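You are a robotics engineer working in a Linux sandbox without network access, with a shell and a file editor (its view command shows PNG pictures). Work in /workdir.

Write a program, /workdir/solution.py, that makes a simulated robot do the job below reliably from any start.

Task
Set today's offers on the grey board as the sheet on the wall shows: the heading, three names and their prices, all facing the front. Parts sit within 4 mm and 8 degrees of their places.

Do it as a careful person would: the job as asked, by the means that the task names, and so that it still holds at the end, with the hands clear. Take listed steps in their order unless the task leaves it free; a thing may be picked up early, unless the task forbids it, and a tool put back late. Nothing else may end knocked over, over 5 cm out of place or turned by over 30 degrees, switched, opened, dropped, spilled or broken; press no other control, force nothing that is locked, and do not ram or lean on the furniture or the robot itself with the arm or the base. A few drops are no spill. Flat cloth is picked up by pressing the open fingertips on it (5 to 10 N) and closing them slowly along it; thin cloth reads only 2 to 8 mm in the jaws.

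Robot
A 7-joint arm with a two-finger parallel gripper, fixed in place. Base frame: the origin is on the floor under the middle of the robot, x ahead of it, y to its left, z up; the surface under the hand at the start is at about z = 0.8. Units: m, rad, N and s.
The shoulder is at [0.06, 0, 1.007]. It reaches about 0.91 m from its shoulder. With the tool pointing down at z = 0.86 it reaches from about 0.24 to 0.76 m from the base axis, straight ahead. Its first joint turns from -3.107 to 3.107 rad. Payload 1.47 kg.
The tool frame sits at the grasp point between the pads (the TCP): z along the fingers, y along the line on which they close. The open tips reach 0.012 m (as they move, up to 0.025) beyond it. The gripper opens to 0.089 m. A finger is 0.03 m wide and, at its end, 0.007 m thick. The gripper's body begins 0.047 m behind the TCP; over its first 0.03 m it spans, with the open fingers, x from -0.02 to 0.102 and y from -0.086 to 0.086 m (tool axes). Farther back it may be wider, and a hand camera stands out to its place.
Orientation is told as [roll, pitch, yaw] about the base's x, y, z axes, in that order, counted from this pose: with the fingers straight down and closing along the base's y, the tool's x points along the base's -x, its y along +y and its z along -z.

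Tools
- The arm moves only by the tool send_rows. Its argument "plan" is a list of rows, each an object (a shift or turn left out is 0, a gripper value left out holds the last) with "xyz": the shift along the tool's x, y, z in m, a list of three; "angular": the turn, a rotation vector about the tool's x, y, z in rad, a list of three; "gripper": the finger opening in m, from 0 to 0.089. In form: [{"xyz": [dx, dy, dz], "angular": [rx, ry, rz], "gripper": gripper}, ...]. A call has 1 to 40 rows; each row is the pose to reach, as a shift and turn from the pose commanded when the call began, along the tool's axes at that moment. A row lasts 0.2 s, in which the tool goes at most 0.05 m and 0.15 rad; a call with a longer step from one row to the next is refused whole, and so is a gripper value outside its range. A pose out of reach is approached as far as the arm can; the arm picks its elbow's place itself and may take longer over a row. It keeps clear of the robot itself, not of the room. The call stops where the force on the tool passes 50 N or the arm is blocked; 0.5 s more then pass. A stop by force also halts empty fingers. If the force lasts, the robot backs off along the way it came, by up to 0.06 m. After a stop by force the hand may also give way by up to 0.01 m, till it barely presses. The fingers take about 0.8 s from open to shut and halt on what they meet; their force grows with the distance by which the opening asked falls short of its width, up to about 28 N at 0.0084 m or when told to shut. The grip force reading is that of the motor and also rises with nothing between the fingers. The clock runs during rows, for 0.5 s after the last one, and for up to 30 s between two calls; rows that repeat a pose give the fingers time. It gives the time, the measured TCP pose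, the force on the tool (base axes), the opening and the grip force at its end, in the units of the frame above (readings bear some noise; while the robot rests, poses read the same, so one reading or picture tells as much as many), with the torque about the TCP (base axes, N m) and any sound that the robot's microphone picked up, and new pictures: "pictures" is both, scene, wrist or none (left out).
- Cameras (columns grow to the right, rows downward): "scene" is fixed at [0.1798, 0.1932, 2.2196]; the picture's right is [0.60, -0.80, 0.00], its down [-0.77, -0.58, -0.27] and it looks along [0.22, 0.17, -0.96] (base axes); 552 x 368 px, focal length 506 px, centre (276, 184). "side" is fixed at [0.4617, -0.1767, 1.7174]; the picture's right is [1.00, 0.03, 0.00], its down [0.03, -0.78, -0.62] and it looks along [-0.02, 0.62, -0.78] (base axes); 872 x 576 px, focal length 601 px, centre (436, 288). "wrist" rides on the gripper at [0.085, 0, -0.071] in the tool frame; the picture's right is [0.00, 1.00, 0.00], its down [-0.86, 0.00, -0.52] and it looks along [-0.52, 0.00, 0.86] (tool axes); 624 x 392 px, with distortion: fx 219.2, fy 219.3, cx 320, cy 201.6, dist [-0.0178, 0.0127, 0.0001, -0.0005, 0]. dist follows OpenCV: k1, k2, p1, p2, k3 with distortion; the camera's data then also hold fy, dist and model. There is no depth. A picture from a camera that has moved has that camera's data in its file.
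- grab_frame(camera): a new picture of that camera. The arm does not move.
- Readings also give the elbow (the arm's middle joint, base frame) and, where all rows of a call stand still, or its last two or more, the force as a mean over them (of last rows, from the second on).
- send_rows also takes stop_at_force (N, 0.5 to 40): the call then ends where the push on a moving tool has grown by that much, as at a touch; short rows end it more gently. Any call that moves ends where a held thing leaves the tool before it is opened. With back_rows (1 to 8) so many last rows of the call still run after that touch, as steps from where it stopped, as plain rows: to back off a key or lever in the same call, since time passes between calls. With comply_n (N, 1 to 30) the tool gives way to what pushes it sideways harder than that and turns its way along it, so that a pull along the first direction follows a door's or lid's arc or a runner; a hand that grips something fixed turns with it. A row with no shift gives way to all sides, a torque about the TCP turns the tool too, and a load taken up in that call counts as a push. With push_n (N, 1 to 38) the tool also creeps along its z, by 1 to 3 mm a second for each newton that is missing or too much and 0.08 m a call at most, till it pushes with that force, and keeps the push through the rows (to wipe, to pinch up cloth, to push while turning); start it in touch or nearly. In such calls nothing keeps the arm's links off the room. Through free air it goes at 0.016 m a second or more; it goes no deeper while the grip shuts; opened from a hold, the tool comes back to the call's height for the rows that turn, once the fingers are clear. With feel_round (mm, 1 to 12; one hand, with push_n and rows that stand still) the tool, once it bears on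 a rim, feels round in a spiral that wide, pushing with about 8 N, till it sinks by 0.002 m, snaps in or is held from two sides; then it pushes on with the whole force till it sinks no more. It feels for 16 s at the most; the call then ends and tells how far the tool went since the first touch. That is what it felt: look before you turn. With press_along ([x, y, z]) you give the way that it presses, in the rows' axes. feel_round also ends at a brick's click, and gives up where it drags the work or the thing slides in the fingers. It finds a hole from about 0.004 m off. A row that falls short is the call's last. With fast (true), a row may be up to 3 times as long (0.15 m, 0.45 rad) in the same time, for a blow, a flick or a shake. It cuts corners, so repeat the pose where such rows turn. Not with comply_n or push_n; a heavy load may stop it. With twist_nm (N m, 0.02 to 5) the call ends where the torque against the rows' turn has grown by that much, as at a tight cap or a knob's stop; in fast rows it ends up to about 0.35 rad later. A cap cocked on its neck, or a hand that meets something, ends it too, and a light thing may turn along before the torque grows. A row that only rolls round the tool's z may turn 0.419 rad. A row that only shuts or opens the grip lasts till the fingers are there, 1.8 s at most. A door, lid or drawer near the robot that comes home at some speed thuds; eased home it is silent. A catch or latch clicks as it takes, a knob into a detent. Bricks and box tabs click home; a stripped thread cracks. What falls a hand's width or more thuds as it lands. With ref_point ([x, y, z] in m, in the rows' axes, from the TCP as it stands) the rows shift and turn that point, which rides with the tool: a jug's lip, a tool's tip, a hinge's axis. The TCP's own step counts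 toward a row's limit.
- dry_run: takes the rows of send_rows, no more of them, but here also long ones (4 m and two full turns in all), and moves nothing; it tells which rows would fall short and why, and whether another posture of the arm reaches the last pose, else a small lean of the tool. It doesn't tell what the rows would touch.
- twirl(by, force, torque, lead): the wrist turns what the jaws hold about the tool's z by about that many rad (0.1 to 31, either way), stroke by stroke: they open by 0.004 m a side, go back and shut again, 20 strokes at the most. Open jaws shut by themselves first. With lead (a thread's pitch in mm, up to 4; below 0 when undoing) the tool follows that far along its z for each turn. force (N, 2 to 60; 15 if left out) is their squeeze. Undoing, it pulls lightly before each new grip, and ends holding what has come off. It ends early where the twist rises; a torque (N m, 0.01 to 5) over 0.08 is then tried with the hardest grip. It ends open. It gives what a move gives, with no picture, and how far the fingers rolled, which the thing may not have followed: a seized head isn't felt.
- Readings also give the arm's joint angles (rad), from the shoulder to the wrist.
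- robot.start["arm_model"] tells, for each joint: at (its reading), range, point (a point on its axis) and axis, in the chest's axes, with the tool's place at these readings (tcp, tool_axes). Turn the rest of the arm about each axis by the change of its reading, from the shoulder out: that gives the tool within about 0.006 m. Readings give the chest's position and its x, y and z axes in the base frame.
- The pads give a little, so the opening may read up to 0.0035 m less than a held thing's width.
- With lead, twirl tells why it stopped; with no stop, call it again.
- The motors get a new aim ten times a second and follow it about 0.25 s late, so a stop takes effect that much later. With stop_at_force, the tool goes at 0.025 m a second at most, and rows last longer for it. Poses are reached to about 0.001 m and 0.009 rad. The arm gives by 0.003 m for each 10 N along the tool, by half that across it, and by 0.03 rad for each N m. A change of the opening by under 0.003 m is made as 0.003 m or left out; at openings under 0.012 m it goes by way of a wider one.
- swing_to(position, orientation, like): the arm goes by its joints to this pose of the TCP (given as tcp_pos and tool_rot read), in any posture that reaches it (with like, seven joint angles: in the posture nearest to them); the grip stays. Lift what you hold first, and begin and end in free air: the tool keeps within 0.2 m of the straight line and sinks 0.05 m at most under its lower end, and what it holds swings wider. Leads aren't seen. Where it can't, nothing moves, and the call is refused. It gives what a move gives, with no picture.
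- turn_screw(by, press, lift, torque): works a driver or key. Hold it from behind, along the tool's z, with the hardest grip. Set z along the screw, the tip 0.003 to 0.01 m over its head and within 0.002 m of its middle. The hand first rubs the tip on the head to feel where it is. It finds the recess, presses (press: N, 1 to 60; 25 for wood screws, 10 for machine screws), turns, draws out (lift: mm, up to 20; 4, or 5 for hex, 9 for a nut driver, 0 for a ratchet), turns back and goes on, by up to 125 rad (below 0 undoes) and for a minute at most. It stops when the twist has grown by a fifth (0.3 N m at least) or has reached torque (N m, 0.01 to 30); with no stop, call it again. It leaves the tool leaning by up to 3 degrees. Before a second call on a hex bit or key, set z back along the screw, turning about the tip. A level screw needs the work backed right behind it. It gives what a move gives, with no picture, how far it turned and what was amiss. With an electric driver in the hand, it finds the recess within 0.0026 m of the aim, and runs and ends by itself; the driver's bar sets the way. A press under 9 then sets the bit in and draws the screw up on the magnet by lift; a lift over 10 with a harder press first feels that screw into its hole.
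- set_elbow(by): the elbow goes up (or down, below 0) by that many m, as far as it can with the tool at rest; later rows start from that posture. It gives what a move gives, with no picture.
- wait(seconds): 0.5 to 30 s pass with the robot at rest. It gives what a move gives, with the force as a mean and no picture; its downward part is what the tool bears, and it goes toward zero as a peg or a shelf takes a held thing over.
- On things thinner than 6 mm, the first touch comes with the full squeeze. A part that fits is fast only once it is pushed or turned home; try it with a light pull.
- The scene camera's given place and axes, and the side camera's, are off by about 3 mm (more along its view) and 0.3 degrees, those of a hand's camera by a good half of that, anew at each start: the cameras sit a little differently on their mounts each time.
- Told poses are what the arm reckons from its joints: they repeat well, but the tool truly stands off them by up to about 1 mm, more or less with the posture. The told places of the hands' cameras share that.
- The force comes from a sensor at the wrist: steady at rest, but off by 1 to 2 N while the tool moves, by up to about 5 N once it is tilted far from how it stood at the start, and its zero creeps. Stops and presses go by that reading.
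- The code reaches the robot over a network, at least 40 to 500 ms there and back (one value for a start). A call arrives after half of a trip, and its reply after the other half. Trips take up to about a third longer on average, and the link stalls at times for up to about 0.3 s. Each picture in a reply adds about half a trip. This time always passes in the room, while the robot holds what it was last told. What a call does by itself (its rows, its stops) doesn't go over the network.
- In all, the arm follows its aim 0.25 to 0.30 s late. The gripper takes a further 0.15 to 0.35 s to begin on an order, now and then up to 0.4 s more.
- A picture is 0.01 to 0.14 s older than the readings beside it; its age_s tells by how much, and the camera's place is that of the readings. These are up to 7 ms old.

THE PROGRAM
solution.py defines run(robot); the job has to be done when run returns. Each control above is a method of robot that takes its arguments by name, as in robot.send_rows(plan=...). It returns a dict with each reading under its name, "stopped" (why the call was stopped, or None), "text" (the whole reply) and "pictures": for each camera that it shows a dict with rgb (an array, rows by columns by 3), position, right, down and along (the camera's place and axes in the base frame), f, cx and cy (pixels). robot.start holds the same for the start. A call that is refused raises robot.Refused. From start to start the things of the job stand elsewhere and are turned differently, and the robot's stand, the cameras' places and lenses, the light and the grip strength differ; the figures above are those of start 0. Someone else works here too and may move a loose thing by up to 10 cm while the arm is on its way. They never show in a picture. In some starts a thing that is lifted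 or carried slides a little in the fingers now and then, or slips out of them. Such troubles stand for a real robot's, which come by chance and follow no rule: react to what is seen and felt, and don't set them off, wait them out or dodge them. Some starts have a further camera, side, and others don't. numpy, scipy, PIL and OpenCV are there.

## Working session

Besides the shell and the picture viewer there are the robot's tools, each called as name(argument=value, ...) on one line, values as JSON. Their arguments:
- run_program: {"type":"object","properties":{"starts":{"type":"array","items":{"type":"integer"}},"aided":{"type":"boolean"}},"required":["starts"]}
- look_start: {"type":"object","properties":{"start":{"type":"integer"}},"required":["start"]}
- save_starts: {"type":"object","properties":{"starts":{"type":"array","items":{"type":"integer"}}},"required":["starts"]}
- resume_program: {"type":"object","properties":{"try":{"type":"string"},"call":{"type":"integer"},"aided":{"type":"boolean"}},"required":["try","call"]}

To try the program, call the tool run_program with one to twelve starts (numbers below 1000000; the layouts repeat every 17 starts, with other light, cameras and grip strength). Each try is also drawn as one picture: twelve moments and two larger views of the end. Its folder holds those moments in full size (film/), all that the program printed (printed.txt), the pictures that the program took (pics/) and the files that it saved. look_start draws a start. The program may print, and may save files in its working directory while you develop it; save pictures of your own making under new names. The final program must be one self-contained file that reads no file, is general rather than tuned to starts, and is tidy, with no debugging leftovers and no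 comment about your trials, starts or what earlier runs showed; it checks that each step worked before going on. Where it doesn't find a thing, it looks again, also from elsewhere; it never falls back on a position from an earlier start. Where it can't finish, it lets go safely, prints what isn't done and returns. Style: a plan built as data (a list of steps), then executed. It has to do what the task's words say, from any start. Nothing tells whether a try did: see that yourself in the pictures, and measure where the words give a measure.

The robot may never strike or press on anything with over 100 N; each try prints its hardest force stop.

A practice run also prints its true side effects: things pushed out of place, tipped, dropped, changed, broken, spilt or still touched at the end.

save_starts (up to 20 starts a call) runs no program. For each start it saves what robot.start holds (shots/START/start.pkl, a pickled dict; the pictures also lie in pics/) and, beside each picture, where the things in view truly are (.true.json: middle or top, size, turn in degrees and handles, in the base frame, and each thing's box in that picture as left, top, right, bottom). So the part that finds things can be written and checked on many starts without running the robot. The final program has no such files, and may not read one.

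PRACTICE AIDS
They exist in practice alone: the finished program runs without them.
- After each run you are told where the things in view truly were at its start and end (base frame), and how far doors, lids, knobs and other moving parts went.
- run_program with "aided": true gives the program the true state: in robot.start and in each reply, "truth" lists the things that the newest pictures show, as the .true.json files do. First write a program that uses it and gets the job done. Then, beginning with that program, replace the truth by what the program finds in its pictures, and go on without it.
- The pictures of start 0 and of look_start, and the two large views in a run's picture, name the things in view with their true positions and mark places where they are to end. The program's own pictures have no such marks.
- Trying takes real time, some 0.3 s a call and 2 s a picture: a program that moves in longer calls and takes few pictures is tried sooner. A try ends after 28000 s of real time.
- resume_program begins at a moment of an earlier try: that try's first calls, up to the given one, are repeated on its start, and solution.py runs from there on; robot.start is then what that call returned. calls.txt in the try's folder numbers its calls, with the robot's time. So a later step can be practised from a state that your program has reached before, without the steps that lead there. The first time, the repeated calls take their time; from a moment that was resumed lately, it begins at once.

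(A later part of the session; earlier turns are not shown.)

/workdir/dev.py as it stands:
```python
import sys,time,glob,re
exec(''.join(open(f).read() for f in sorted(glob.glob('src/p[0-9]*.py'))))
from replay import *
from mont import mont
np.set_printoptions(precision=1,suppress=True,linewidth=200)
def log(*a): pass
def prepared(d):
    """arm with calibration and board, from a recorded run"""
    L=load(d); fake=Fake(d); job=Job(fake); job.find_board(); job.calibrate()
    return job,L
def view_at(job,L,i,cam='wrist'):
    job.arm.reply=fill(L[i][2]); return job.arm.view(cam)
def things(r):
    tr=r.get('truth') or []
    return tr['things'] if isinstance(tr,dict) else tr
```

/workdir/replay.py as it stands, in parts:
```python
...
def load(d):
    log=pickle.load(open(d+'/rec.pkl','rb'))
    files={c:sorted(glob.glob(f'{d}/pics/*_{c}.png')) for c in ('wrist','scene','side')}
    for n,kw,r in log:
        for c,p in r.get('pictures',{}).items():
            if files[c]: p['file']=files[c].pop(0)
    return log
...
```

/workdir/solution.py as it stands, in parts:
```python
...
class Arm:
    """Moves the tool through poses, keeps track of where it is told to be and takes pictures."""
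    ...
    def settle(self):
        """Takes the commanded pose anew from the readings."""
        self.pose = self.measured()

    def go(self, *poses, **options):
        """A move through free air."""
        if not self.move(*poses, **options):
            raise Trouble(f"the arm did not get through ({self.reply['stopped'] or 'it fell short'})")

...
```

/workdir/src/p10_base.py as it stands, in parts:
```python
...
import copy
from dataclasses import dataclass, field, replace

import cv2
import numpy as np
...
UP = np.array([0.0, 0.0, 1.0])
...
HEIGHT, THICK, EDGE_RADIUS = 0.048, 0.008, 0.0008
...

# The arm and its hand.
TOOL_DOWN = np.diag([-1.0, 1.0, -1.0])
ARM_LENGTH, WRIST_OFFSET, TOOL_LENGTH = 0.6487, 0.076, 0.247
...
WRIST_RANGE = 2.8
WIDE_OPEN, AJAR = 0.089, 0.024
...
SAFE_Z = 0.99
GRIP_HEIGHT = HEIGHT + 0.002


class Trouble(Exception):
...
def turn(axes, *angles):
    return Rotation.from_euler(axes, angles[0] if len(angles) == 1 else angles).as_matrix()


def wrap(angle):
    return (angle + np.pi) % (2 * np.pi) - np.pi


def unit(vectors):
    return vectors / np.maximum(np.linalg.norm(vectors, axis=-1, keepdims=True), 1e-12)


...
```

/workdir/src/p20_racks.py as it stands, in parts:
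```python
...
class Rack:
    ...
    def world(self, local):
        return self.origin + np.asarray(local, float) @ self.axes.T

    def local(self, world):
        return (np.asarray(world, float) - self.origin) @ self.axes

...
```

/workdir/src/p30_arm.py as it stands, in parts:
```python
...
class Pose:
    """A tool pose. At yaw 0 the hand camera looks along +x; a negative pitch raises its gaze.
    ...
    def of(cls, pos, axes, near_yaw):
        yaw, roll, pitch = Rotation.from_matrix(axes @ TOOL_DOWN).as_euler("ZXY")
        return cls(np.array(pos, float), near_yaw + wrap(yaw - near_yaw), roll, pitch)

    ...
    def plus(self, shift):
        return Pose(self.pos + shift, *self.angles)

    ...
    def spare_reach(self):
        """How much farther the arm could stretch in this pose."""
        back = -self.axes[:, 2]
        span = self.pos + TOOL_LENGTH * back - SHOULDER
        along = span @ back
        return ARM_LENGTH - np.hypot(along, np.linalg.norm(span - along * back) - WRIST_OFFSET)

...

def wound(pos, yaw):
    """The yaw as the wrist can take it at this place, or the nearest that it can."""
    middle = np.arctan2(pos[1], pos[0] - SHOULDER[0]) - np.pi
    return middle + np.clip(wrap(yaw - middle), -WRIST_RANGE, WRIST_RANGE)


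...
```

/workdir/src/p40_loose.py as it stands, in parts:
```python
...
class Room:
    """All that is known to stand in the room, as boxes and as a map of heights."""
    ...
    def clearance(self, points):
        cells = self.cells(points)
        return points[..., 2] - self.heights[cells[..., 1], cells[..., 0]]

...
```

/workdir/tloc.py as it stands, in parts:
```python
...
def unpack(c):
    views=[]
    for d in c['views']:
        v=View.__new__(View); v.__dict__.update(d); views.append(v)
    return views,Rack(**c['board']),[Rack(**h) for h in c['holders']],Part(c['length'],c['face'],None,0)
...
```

```bash
cd /workdir && cat > src/p45_regrasp.py <<'E'


# ---------------------------------------------------------------- standing a fallen part up again

def tip_reach(opening):
    """How far the fingertips stand beyond the TCP."""
    return np.sqrt(0.055 ** 2 - (opening / 2 - 0.009) ** 2) - 0.03


def hand_points(shut, opening):
    """Points on the hand in its own frame, over all that the fingers pass between two openings."""
    fingers = [(x, side * y, back - tip_reach(shut)) for side in (-1, 1) for x in np.linspace(-0.015, 0.015, 5)
               for back in (0, 0.005, 0.01, 0.017, 0.025, 0.034, 0.044, 0.055)
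               for y in np.linspace(shut / 2, opening / 2 + 0.007 + 0.4 * back, 3)]
    width = 0.056 + 0.35 * opening
    body = [(x, y, 0.036 + 0.15 * abs(y)) for x in np.linspace(-0.021, 0.021, 5) for y in np.linspace(-width, width, 15)]
    camera = [(x, y, 0.052) for x in np.linspace(-0.107, -0.03, 8) for y in np.linspace(-0.055, 0.055, 11)]
    camera += [(-0.11, y, z) for y in np.linspace(-0.055, 0.055, 11) for z in (0.07, 0.09, 0.11)]
    wrist = [(0.043 * np.cos(angle), 0.056 * np.sin(angle), z) for angle in np.linspace(0, 2 * np.pi, 16, endpoint=False)
             for z in np.arange(0.075, 0.16, 0.012)]
    wrist += [(0.06 * np.cos(angle), 0.06 * np.sin(angle), z) for angle in np.linspace(0, 2 * np.pi, 12, endpoint=False)
              for z in np.arange(0.17, 0.31, 0.035)]
    return np.array(fingers + body + camera + wrist)


def turns_left(half, up):
    """How many quarter turns in the hand a part needs when this axis of it points up."""
    if up[2]:
        return 0 if up[2] > 0 else 2
    return 2 if up[1] and 2 * half[0] > WIDE_OPEN else 1


@dataclass
class Grasp:
    """A way to take a fallen part. 'held' is the part in the hand's frame.

    'up' is the part's axis that is to point up when it is put down, or None if it can go to the board.
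    """
    cost: float
    pose: Pose
    held: Box
    width: float
    opening: float
    margin: float
    up: np.ndarray = None

    def fits(self, pose, room):
        points = pose.pos + hand_points(self.width, self.opening) @ pose.frame.T
        return room.clearance(points).min() > 0.0005 and pose.plus(0.06 * UP).spare_reach() > 0.005

    def stand_off(self, pose):
        """The pose from which the open fingers slide over the part."""
        way = unit(pose.frame[2] * [1, 0, 1])
        ahead = (self.held.points() @ way).max() - (hand_points(self.width, self.opening)[:240] @ way).min()
        return pose.plus((ahead + 0.008) * pose.frame @ way)


def hand_frames(box):
    """The hand's frames in which the pads lie on two opposite sides of the box, with the width between."""
    for across in range(3):
        one, other = box.axes[:, (across + 1) % 3], box.axes[:, (across + 2) % 3]
        for sign, angle in product((1, -1), np.radians(np.arange(0, 360, 7.5))):
            y, z = sign * box.axes[:, across], np.cos(angle) * one + np.sin(angle) * other
            if 2 * box.half[across] < 0.07 and z[2] > np.cos(MOST_LEAN):
                yield across, np.column_stack([np.cross(y, z), y, z])


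def grasps(box, front_known, room):
    """All ways to take a fallen part that keep clear of the room, the most useful first."""
    rooms = {margin: room.grown(margin) for margin in (0.004, 0.001)}
    pad = np.array([(x, 0, z) for x in np.arange(-0.014, 0.015, 0.002) for z in np.arange(0.001, 0.03, 0.002)])
    found = []
    for across, frame in hand_frames(box):
        pose = Pose.of(box.centre, frame @ TOOL_DOWN, 0.0)
        yaw = wound(box.centre, pose.yaw, WRIST_RANGE - 0.5 * np.arccos(frame[2, 2]))
        if abs(wrap(yaw - pose.yaw)) > 1e-6:
            continue
        width, axes = 2 * box.half[across], frame.T @ box.axes
        extent = np.abs(axes) @ box.half
        tips = np.array([(x, 0, extent[2] - depth) for x in np.linspace(-1, 1, 11) * extent[0]
                         for depth in np.arange(0.005, 0.04, 0.001)])
        area = 4e-6 * (np.abs((tips[:, None] + pad) @ axes) < box.half).all(2).sum(1)
        tips, area = tips[area > 3.5e-5], area[area > 3.5e-5]
        tcps = tips + tip_reach(width) * UP
        for margin, grown in rooms.items():
            opening = width + 0.004 + 2.5 * margin
            hand = hand_points(width, opening)
            free = grown.clearance(box.centre + (tcps @ frame.T)[:, None] + hand @ frame.T).min(1) > 0.0008
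            costs = (0.4 * (margin < 0.002) + 0.5 * (1 - frame[2, 2]) + 0.004 / np.sqrt(area)
                     + 2 * np.linalg.norm(tips, axis=1))
            choices = [(up, 2 * turns_left(box.half, up) + 0.5 * (1 - (axes @ up)[2]),
                        (tcps @ axes @ up + (hand @ axes @ up).min() > 0.0008 - np.abs(up) @ box.half))
                       for up in np.vstack([np.eye(3), -np.eye(3)]) if (axes @ up)[2] > np.cos(MOST_LEAN)]
            if front_known and across == 1 and axes[2, 2] > 0.999:
                choices.append((None, -3.0, (np.abs(tips[:, 0]) < 0.001) & (tips[:, 2] > 0.0005) & (tips[:, 2] < 0.008)))
            for up, cost, allowed in choices:
                for k in [k for k in np.argsort(costs) if free[k] and allowed[k]][:1]:
                    found.append(Grasp(cost + costs[k], Pose(box.centre + frame @ tcps[k], yaw, pose.roll, pose.pitch),
                                       Box(-tcps[k], axes, box.half), width, opening, margin, up))
    for grasp in sorted(found, key=lambda grasp: grasp.cost):
        way = grasp.stand_off(grasp.pose).pos - grasp.pose.pos
        if all(grasp.fits(grasp.pose.plus(share * way), rooms[grasp.margin]) for share in np.linspace(0, 1, 5)):
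            yield grasp


def resting_poses(grasp, room):
    """The poses that put the held part down on the free counter in front of the board."""
    held, wide = grasp.held, room.grown(0.006)
    up = held.axes @ grasp.up
    pitch, height = np.arctan2(-up[0], up[2]), np.abs(grasp.up) @ held.half
    lengthwise = 1 if height > HEIGHT / 2 else np.argmax(held.half * (grasp.up == 0))
    across = turn("y", pitch) @ held.axes[:, lengthwise]
    for skew, (x, y), half_turns in product((0.0, 0.4, -0.4, 1.57), FREE_SPOTS, (0, 1)):
        centre = room.board.world([x, y, height])
        wish = room.board.yaw - np.arctan2(across[1], across[0]) + np.pi * half_turns + skew
        pose = Pose(centre, wound(centre, wish, WRIST_RANGE - 0.5 * abs(pitch)), 0.0, pitch)
        pose = pose.plus(-pose.frame @ held.centre)
        body = pose.pos + held.points((9, 3, 5)) @ pose.frame.T
        if abs(wrap(pose.yaw - wish)) < 1e-6 and grasp.fits(pose, wide) and wide.clearance(body).min() > -0.001:
            yield pose
E
python3 - <<'E'
p='/workdir/src/p10_base.py'; s=open(p).read()
s=s.replace("from dataclasses import dataclass, field, replace\n","from dataclasses import dataclass, field, replace\nfrom itertools import product\n")
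s=s.replace("GRIP_HEIGHT = HEIGHT + 0.002\n","GRIP_HEIGHT = HEIGHT + 0.002\nMOST_LEAN = np.radians(56)\n")
s=s.replace("\n# The arm and its hand.","FREE_SPOTS = [(x, y) for y in (-0.165, -0.185) for x in (0.0, -0.04, 0.04)]\n\n# The arm and its hand.")
open(p,'w').write(s)
p='/workdir/src/p30_arm.py'; s=open(p).read()
s=s.replace("def wound(pos, yaw):","def wound(pos, yaw, scope=WRIST_RANGE):").replace("-WRIST_RANGE, WRIST_RANGE)","-scope, scope)")
open(p,'w').write(s)
E
cat > tplan.py <<'E'
from tloc import *
cases=pickle.load(open('tmp/cases.pkl','rb')); found=pickle.load(open('tmp/found0.pkl','rb'))
def desc(g): return f"w{g.width*1000:.0f} m{g.margin*1000:.0f} r{np.degrees(g.pose.roll):.0f} p{np.degrees(g.pose.pitch):.0f}"
for c in cases:
    if c['name'] not in found or (sys.argv[1:] and c['name'] not in sys.argv): continue
    views,board,holders,part=unpack(c); room=Room(board,holders,c['wall']); box=Box(*found[c['name']]); t=time.time()
    s=f"{c['name']} {np.round(board.local(box.centre)*1000).astype(int)} up{np.round(box.axes[2],1)}:"
    for n in range(5):
        for g in grasps(box,True,room):
            put=None if g.up is None else next(resting_poses(g,room),None)
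            if g.up is None or put: break
        else: s+=' STUCK'; break
        s+=' | '+desc(g)
        if g.up is None: s+=' done'; break
        s+=f" >p{np.degrees(put.pitch):.0f}"
        box=Box(put.pos+put.frame@g.held.centre,put.frame@g.held.axes,box.half)
    print(s,f'{time.time()-t:.0f}s',flush=True)
E
python3 tplan.py
```

```text
0/6 [ 208 -139    5] up[-0.  1.  0.]: | w48 m4 r-2 p1 >p0 | w30 m4 r0 p53 >p-38 | w8 m4 r0 p-8 >p-8 | w8 m4 r0 p7 >p8 | w8 m4 r0 p8 >p8 5s
0/9 [227 -51  42] up[0. 0. 1.]: | w8 m4 r1 p-0 done 1s
1/8 [292 -37  33] up[-1. -0.  0.]: | w8 m4 r-1 p-1 >p-0 | w8 m4 r-0 p45 >p-45 | w8 m4 r-0 p8 >p8 | w8 m4 r-0 p8 >p8 | w8 m4 r0 p-8 >p-8 5s
1/11 [ 58 -64  34] up[ 0.1 -0.9  0.3]: | w30 m1 r3 p3 >p-15 | w30 m4 r-0 p53 >p-38 | w8 m4 r-0 p-7 >p-8 | w8 m4 r0 p-8 >p-8 | w8 m4 r-0 p8 >p8 5s
10/7 [290 -74  33] up[ 1. -0.  0.]: | w8 m1 r0 p-2 >p0 | w8 m4 r0 p45 >p-45 | w8 m4 r0 p0 done 3s
13/10 [169 -52  32] up[ 0.9 -0.   0.4]: | w8 m4 r1 p28 >p-38 | w8 m4 r0 p-0 done 2s
16/4 [194 -21  35] up[0.3 0.  1. ]: | w8 m4 r0 p-15 done 1s
16/5 [143 -16   4] up[0. 1. 0.]: STUCK 1s
16/6 [205  49  33] up[-1. -0.  0.]: | w8 m4 r1 p2 >p0 | w8 m4 r0 p45 >p-45 | w8 m4 r-0 p8 >p8 | w8 m4 r0 p8 >p8 | w8 m4 r0 p-8 >p-8 6s
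16/9 [205  20  35] up[-1.  0.  0.]: | w8 m4 r1 p-2 >p-0 | w8 m4 r0 p45 >p-45 | w8 m4 r0 p0 done 3s
2/3 [-229  -44   21] up[-0.  1.  0.]: | w48 m4 r2 p-0 >p-0 | w48 m4 r-0 p38 >p-53 | w8 m4 r-0 p-38 >p53 | w8 m4 r-0 p8 >p8 | w8 m4 r-0 p8 >p8 3s
2/4 [169 -49  23] up[ 0.1 -1.  -0.1]: | w30 m4 r-7 p22 >p15 | w30 m4 r0 p52 >p-38 | w8 m4 r0 p0 done 3s
2/8 [ 87 -28  63] up[ 0.9 -0.   0.5]: | w8 m4 r2 p33 >p-30 | w8 m4 r0 p8 >p8 | w8 m4 r0 p-7 >p-8 | w8 m4 r0 p8 >p8 | w8 m4 r0 p8 >p8 5s
3/4 [147  35  14] up[1. 0. 0.]: | w8 m4 r-0 p-8 >p-7 | w8 m4 r0 p45 >p-45 | w8 m4 r0 p0 done 3s
3/6 [264 -97  22] up[-0.1 -1.   0. ]: | w30 m4 r-4 p1 >p-0 | w30 m4 r0 p52 >p-37 | w8 m4 r-0 p-0 done 3s
3/8 [318  13  43] up[-0. -0.  1.]: | w8 m4 r-0 p0 done 1s
3/10 [204 -32  30] up[ 0. -0.  1.]: | w8 m4 r-0 p-1 done 1s
4/0 [  2  83 119] up[0.1 0.  1. ]: | w8 m4 r0 p-20 >p-15 | w8 m4 r0 p0 done 1s
4/2 [-177  -26   42] up[0. 0. 1.]: | w8 m4 r1 p-1 done 0s
4/5 [172  22  24] up[ 0. -0.  1.]: | w8 m4 r0 p1 done 1s
4/9 [140 -53   5] up[ 0. -1. -0.]: STUCK 1s
4/10 [259  -7  23] up[ 0.2 -1.   0. ]: | w48 m4 r-1 p3 >p-7 | w30 m4 r-0 p53 >p-38 | w8 m4 r0 p8 >p8 | w8 m4 r0 p-8 >p-8 | w8 m4 r-0 p8 >p8 5s
4/11 [ 89 -80  39] up[ 1. -0. -0.]: | w8 m4 r1 p46 >p-45 | w8 m4 r0 p-8 >p-8 | w8 m4 r0 p-8 >p-8 | w8 m4 r0 p7 >p8 | w8 m4 r0 p-8 >p-8 5s
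5/7 [144  17  20] up[-0.3 -0.8  0.6]: | w30 m1 r-16 p-7 >p45 | w8 m4 r-0 p7 >p7 | w8 m4 r0 p-8 >p-8 | w8 m4 r0 p-8 >p-8 | w8 m4 r-0 p8 >p8 5s
5/9 [247 -67  42] up[-0.  0.  1.]: | w8 m4 r0 p1 done 1s
6/0 [-106   80  125] up[0. 0. 1.]: | w8 m4 r0 p-2 done 0s
6/4 [20 25 97] up[0.3 0.1 0.9]: | w8 m1 r9 p-18 done 1s
8/2 [-244  -86   41] up[ 0.  -0.3  1. ]: | w8 m4 r-18 p-3 >p0 | w8 m4 r0 p0 done 1s
8/5 [103  43  80] up[-0. -1.  0.]: | w30 m1 r-2 p-37 >p52 | w8 m4 r0 p7 >p8 | w8 m4 r0 p8 >p8 | w8 m4 r0 p-8 >p-8 | w8 m4 r0 p-8 >p-8 5s
8/6 [188   5  42] up[-0. -0.  1.]: | w8 m4 r-0 p0 >p0 | w8 m4 r0 p8 >p8 | w8 m4 r0 p-8 >p-8 | w8 m4 r-0 p8 >p8 | w8 m4 r0 p-8 >p-8 5s
8/8 [ 68 -89  28] up[-0. -1.  0.]: | w30 m4 r-2 p0 >p-0 | w30 m4 r0 p52 >p-38 | w8 m4 r0 p-0 done 3s
9/0 [-238   60   31] up[0. 0. 1.]: | w8 m4 r1 p-2 done 0s
9/3 [-156  -82   45] up[0.1 0.  1. ]: | w8 m4 r1 p-4 done 0s
9/4 [183 -72  23] up[-0.  1.  0.]: | w30 m4 r-1 p51 >p-38 | w8 m4 r-0 p8 >p8 | w8 m4 r0 p-8 >p-8 | w8 m4 r-0 p8 >p8 | w8 m4 r0 p-8 >p-8 5s
9/6 [95 45 81] up[ 0.1 -1.  -0. ]: STUCK 1s
9/7 [ 182 -160   23] up[-0.1  1.   0. ]: | w30 m4 r-3 p50 >p-37 | w8 m4 r0 p-8 >p-8 | w8 m4 r0 p7 >p7 | w8 m4 r0 p7 >p7 | w8 m4 r0 p7 >p7 6s
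9/9 [ 281 -131   33] up[-1. -0.  0.]: | w8 m4 r-0 p-1 >p-0 | w8 m4 r0 p45 >p-45 | w8 m4 r0 p0 done 3s
9/10 [ 42 -63  29] up[ 0. -1.  0.]: | w48 m4 r-2 p8 >p8 | w30 m4 r-0 p53 >p-38 | w8 m4 r0 p8 >p8 | w8 m4 r0 p-8 >p-8 | w8 m4 r-0 p8 >p8 5s<string>:1002: RuntimeWarning: invalid value encountered in arccos
<string>:758: RuntimeWarning: invalid value encountered in cast
```

```bash
cd /workdir && cp solution.py tmp/collect_solution.py && cat src/p[0-9]*.py > solution.py && cat >> solution.py <<'E'
def run(robot):
    arm = Arm(robot)
    def dry(*poses):
        s = arm.pose
        rows = [{"xyz": ((p.pos - s.pos) @ s.axes).tolist(), "angular": Rotation.from_matrix(s.axes.T @ p.axes).as_rotvec().tolist()} for p in poses]
        try:
            r = robot.dry_run(plan=rows); print({k: v for k, v in r.items() if k != 'pictures'})
        except robot.Refused as e: print('refused', e)
    p = Pose(np.array([0.33, 0.15, 1.05]), wound([0.33, 0.15], -np.pi / 4))
    arm.go(p)
    print(arm.reply['joint angles'])
    b = np.arctan2(0.15, 0.27)
    r = robot.swing_to(position=arm.reply['tcp_pos'], orientation=arm.reply['tool_rot'], like=[b, -0.3, 0, 1.9, 0, 1.45, b - np.pi - p.yaw])
    print(r['text'])
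    arm.reply = r; arm.settle()
    dry(Pose(p.pos, p.yaw, 0, 0.9))
    dry(Pose(p.pos, p.yaw, 0, 0.9), Pose(p.pos + [0.7, 0, 0], p.yaw, 0, 0.9), p)
    dry(Pose(p.pos, p.yaw + 2, 0, 0), Pose(p.pos, p.yaw - 2.5, 0, 0))
    dry(Pose(np.array([0.25, 0.15, 0.85]), -np.pi * 0.75, 0, -0.9), Pose(np.array([0.25, 0.15, 0.85]), -np.pi * 0.75, 0, 0.9))
E
echo
```

```text
(no output)
```

run_program(starts=[4], aided=true)

```text
start 4: the program ran to its end; ended at 12 s after 7 calls; force stops 0; side effects: none; picture: runs/011_start4/film.png
truly, at the start (base frame, m): heading plate middle [0.454, 0.54, 0.83], turned -42.0 degrees; noodle name plate middle [0.385, 0.463, 0.83], turned -42.0 degrees; number seven tile middle [0.672, 0.121, 0.83], turned -55.0 degrees; number eight tile middle [0.617, 0.084, 0.83], turned -55.0 degrees; number zero tile middle [0.653, 0.031, 0.83], turned -55.0 degrees; salt name plate middle [0.315, 0.385, 0.83], turned -42.0 degrees; number eight tile middle [0.762, 0.106, 0.83], turned -55.0 degrees; number two tile middle [0.799, 0.053, 0.83], turned -55.0 degrees; number five tile middle [0.69, -0.022, 0.83], turned -55.0 degrees; vinegar name plate middle [0.419, 0.502, 0.83], turned -42.0 degrees; number seven tile middle [0.817, 0.143, 0.83], turned -55.0 degrees; number four tile middle [0.78, 0.196, 0.83], turned -55.0 degrees; number zero tile middle [0.726, 0.159, 0.83], turned -55.0 degrees
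truly, at the end (base frame, m): heading plate middle [0.454, 0.54, 0.83], turned -42.0 degrees; noodle name plate middle [0.385, 0.463, 0.83], turned -42.0 degrees; number seven tile middle [0.672, 0.121, 0.83], turned -55.0 degrees; number eight tile middle [0.617, 0.084, 0.83], turned -55.0 degrees; number zero tile middle [0.653, 0.031, 0.83], turned -55.0 degrees; salt name plate middle [0.315, 0.385, 0.83], turned -42.0 degrees; number eight tile middle [0.762, 0.106, 0.83], turned -55.0 degrees; number two tile middle [0.799, 0.053, 0.83], turned -55.0 degrees; number five tile middle [0.69, -0.022, 0.83], turned -55.0 degrees; vinegar name plate middle [0.419, 0.502, 0.83], turned -42.0 degrees; number seven tile middle [0.817, 0.143, 0.83], turned -55.0 degrees; number four tile middle [0.78, 0.196, 0.83], turned -55.0 degrees; number zero tile middle [0.726, 0.159, 0.83], turned -55.0 degrees; polenta name plate middle [0.35, 0.424, 0.83], turned -42.0 degrees; offers board middle [0.575, 0.292, 0.851], turned -45.0 degrees; name plate holder middle [0.385, 0.463, 0.809], turned -42.0 degrees
0.593 rad; no clear posture reaches the last pose from here; it does with the tool turned by [0.227, 0.227, 0.401] rad about the base axes)', 'truth': [{'name': 'heading plate', 'centre': [0.454, 0.54, 0.83], 'size': [0.16, 0.008, 0.048], 'yaw': -42.0, 'tilt': 0, 'foot_top_z': [0.806, 0.854]}, {'name': 'noodle name plate', 'centre': [0.385, 0.463, 0.83], 'size': [0.11, 0.008, 0.048], 'yaw': -42.0, 'tilt': 0, 'foot_top_z': [0.806, 0.854]}, {'name': 'number seven tile', 'centre': [0.672, 0.121, 0.83], 'size': [0.03, 0.008, 0.048], 'yaw': -55.0, 'tilt': 0, 'foot_top_z': [0.806, 0.854]}, {'name': 'number eight tile', 'centre': [0.617, 0.084, 0.83], 'size': [0.03, 0.008, 0.048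], 'yaw': -55.0, 'tilt': 0, 'foot_top_z': [0.806, 0.854]}, {'name': 'number zero tile', 'centre': [0.653, 0.031, 0.83], 'size': [0.03, 0.008, 0.048], 'yaw': -55.0, 'tilt': 0, 'foot_top_z': [0.806, 0.854]}, {'name': 'salt name plate', 'centre': [0.315, 0.385, 0.83], 'size': [0.11, 0.008, 0.048], 'yaw': -42.0, 'tilt': 0, 'foot_top_z': [0.806, 0.854]}, {'name': 'number eight tile', 'centre': [0.762, 0.106, 0.83], 'size': [0.03, 0.008, 0.048], 'yaw': -55.0, 'tilt': 0, 'foot_top_z': [0.806, 0.854]}, {'name': 'number two tile', 'centre': [0.799, 0.053, 0.83], 'size': [0.03, 0.008, 0.048], 'yaw': -55.0, 'tilt': 0, 'foot_top_z': [0.806, 0.854]}, {'name': 'number five tile', 'centre': [0.69, -0.022, 0.83], 'size': [0.03, 0.008, 0.048], 'yaw': -55.0, 'tilt': 0, 'foot_top_z': [0.806, 0.854]}, {'name': 'vinegar name plate', 'centre': [0.419, 0.502, 0.83], 'size': [0.11, 0.008, 0.048], 'yaw': -42.0, 'tilt': 0, 'foot_top_z': [0.806, 0.854]}, {'name': 'number seven tile', 'centre': [0.817, 0.143, 0.83], 'size': [0.03, 0.008, 0.048], 'yaw': -55.0, 'tilt': 0, 'foot_top_z': [0.806, 0.854]}, {'name': 'number four tile', 'centre': [0.78, 0.196, 0.83], 'size': [0.03, 0.008, 0.048], 'yaw': -55.0, 'tilt': 0, 'foot_top_z': [0.806, 0.854]}, {'name': 'number zero tile', 'centre': [0.726, 0.159, 0.83], 'size': [0.03, 0.008, 0.048], 'yaw': -55.0, 'tilt': 0, 'foot_top_z': [0.806, 0.854]}, {'name': 'polenta name plate', 'centre': [0.35, 0.424, 0.83], 'size': [0.11, 0.008, 0.048], 'yaw': -42.0, 'tilt': 0, 'foot_top_z': [0.806, 0.854]}, {'name': 'offers board', 'centre': [0.575, 0.292, 0.851], 'size': [0.24, 0.191, 0.102], 'yaw': -45.0, 'tilt': 0, 'foot_top_z': [0.8, 0.902]}, {'name': 'name plate holder', 'centre': [0.385, 0.463, 0.809], 'size': [0.19, 0.25, 0.018], 'yaw': -42.0, 'tilt': 0, 'foot_top_z':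 [0.8, 0.818]}]}
```

```bash
cd /workdir && ls && wc -l src/*.py && cat build.sh && cut -c1-400 runs/011_start4/printed.txt | head -60
```

```text
build.sh
cam.py
common.py
crops.py
dev.py
dev_collect.py
dev_drop.py
dev_tail.py
drops.py
dropset.py
mkcases.py
mont.py
pics
replay.py
runs
shots
showdrop.py
showlog.py
slides.py
solution.py
src
start0
t1.py
t10.py
t11.py
t12.py
t13.py
t14.py
t2.py
t3.py
t4.py
t5.py
t6.py
t7.py
t8.py
t9.py
tclue.py
tface.py
tloc.py
tmp
tnull.py
tplan.py
  201 src/p10_base.py
  186 src/p20_racks.py
   98 src/p25_read.py
  153 src/p30_arm.py
   74 src/p35_grip.py
  215 src/p40_loose.py
  120 src/p45_regrasp.py
  329 src/p50_job.py
   36 src/x_survey.py
 1412 total
cat src/p[0-9]*.py dev_tail.py > solution.py; python3 -m pyflakes solution.py 2>/dev/null; python3 -c "import solution"
[0.244, -0.599, 0.199, 2.328, 0.11, 1.403, -1.967]
time_s: 10.9
tcp_pos: [0.3303, 0.1501, 1.0502]
tool_rot: [0.0, -0.004, -0.786]
ft_force: [-0.3, -0.2, -0.1]
wrist_torque: [0.02, -0.05, -0.01]
opening: 0.0888
grip_force: 0.1
joint angles: [0.817, -0.604, -0.23, 2.328, -0.134, 1.407, -1.707]
elbow: [-0.016, -0.099, 1.2768]
chest position: [0.0, -0.0001, 1.0069]
chest axes: [[1.0, 0.0, 0.0], [0.0, 1.0, 0.0], [0.0, 0.0, 1.0]]
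{'stopped': None, 'text': 'every row is in reach', 'every row is in reach': '', 'truth': [{'name': 'heading plate', 'centre': [0.454, 0.54, 0.83], 'size': [0.16, 0.008, 0.048], 'yaw': -42.0, 'tilt': 0, 'foot_top_z': [0.806, 0.854]}, {'name': 'noodle name plate', 'centre': [0.385, 0.463, 0.83], 'size': [0.11, 0.008, 0.048], 'yaw': -42.0, 'tilt': 0, 'foot_top_z': [0.806, 0.854]}, {'name': 'number se
{'stopped': None, 'text': 'would fall short: row 2, 3 (row 2: the arm is stretched; short by 0.435 m and 0.0 rad; another posture of the arm reaches the last pose)', 'would fall short': 'row 2, 3 (row 2: the arm is stretched; short by 0.435 m and 0.0 rad; another posture of the arm reaches the last pose)', 'truth': [{'name': 'heading plate', 'centre': [0.454, 0.54, 0.83], 'size': [0.16, 0.008, 0.0
{'stopped': None, 'text': 'every row is in reach', 'every row is in reach': '', 'truth': [{'name': 'heading plate', 'centre': [0.454, 0.54, 0.83], 'size': [0.16, 0.008, 0.048], 'yaw': -42.0, 'tilt': 0, 'foot_top_z': [0.806, 0.854]}, {'name': 'noodle name plate', 'centre': [0.385, 0.463, 0.83], 'size': [0.11, 0.008, 0.048], 'yaw': -42.0, 'tilt': 0, 'foot_top_z': [0.806, 0.854]}, {'name': 'number se
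{'stopped': None, 'text': 'would fall short: row 2 (row 2: joint 4 at its end (1 is at the shoulder); short by 0.0 m and 0.593 rad; no clear posture reaches the last pose from here; it does with the tool turned by [0.227, 0.227, 0.401] rad about the base axes)', 'would fall short': 'row 2 (row 2: joint 4 at its end (1 is at the shoulder); short by 0.0 m and 0.593 rad; no clear posture reaches the 
```

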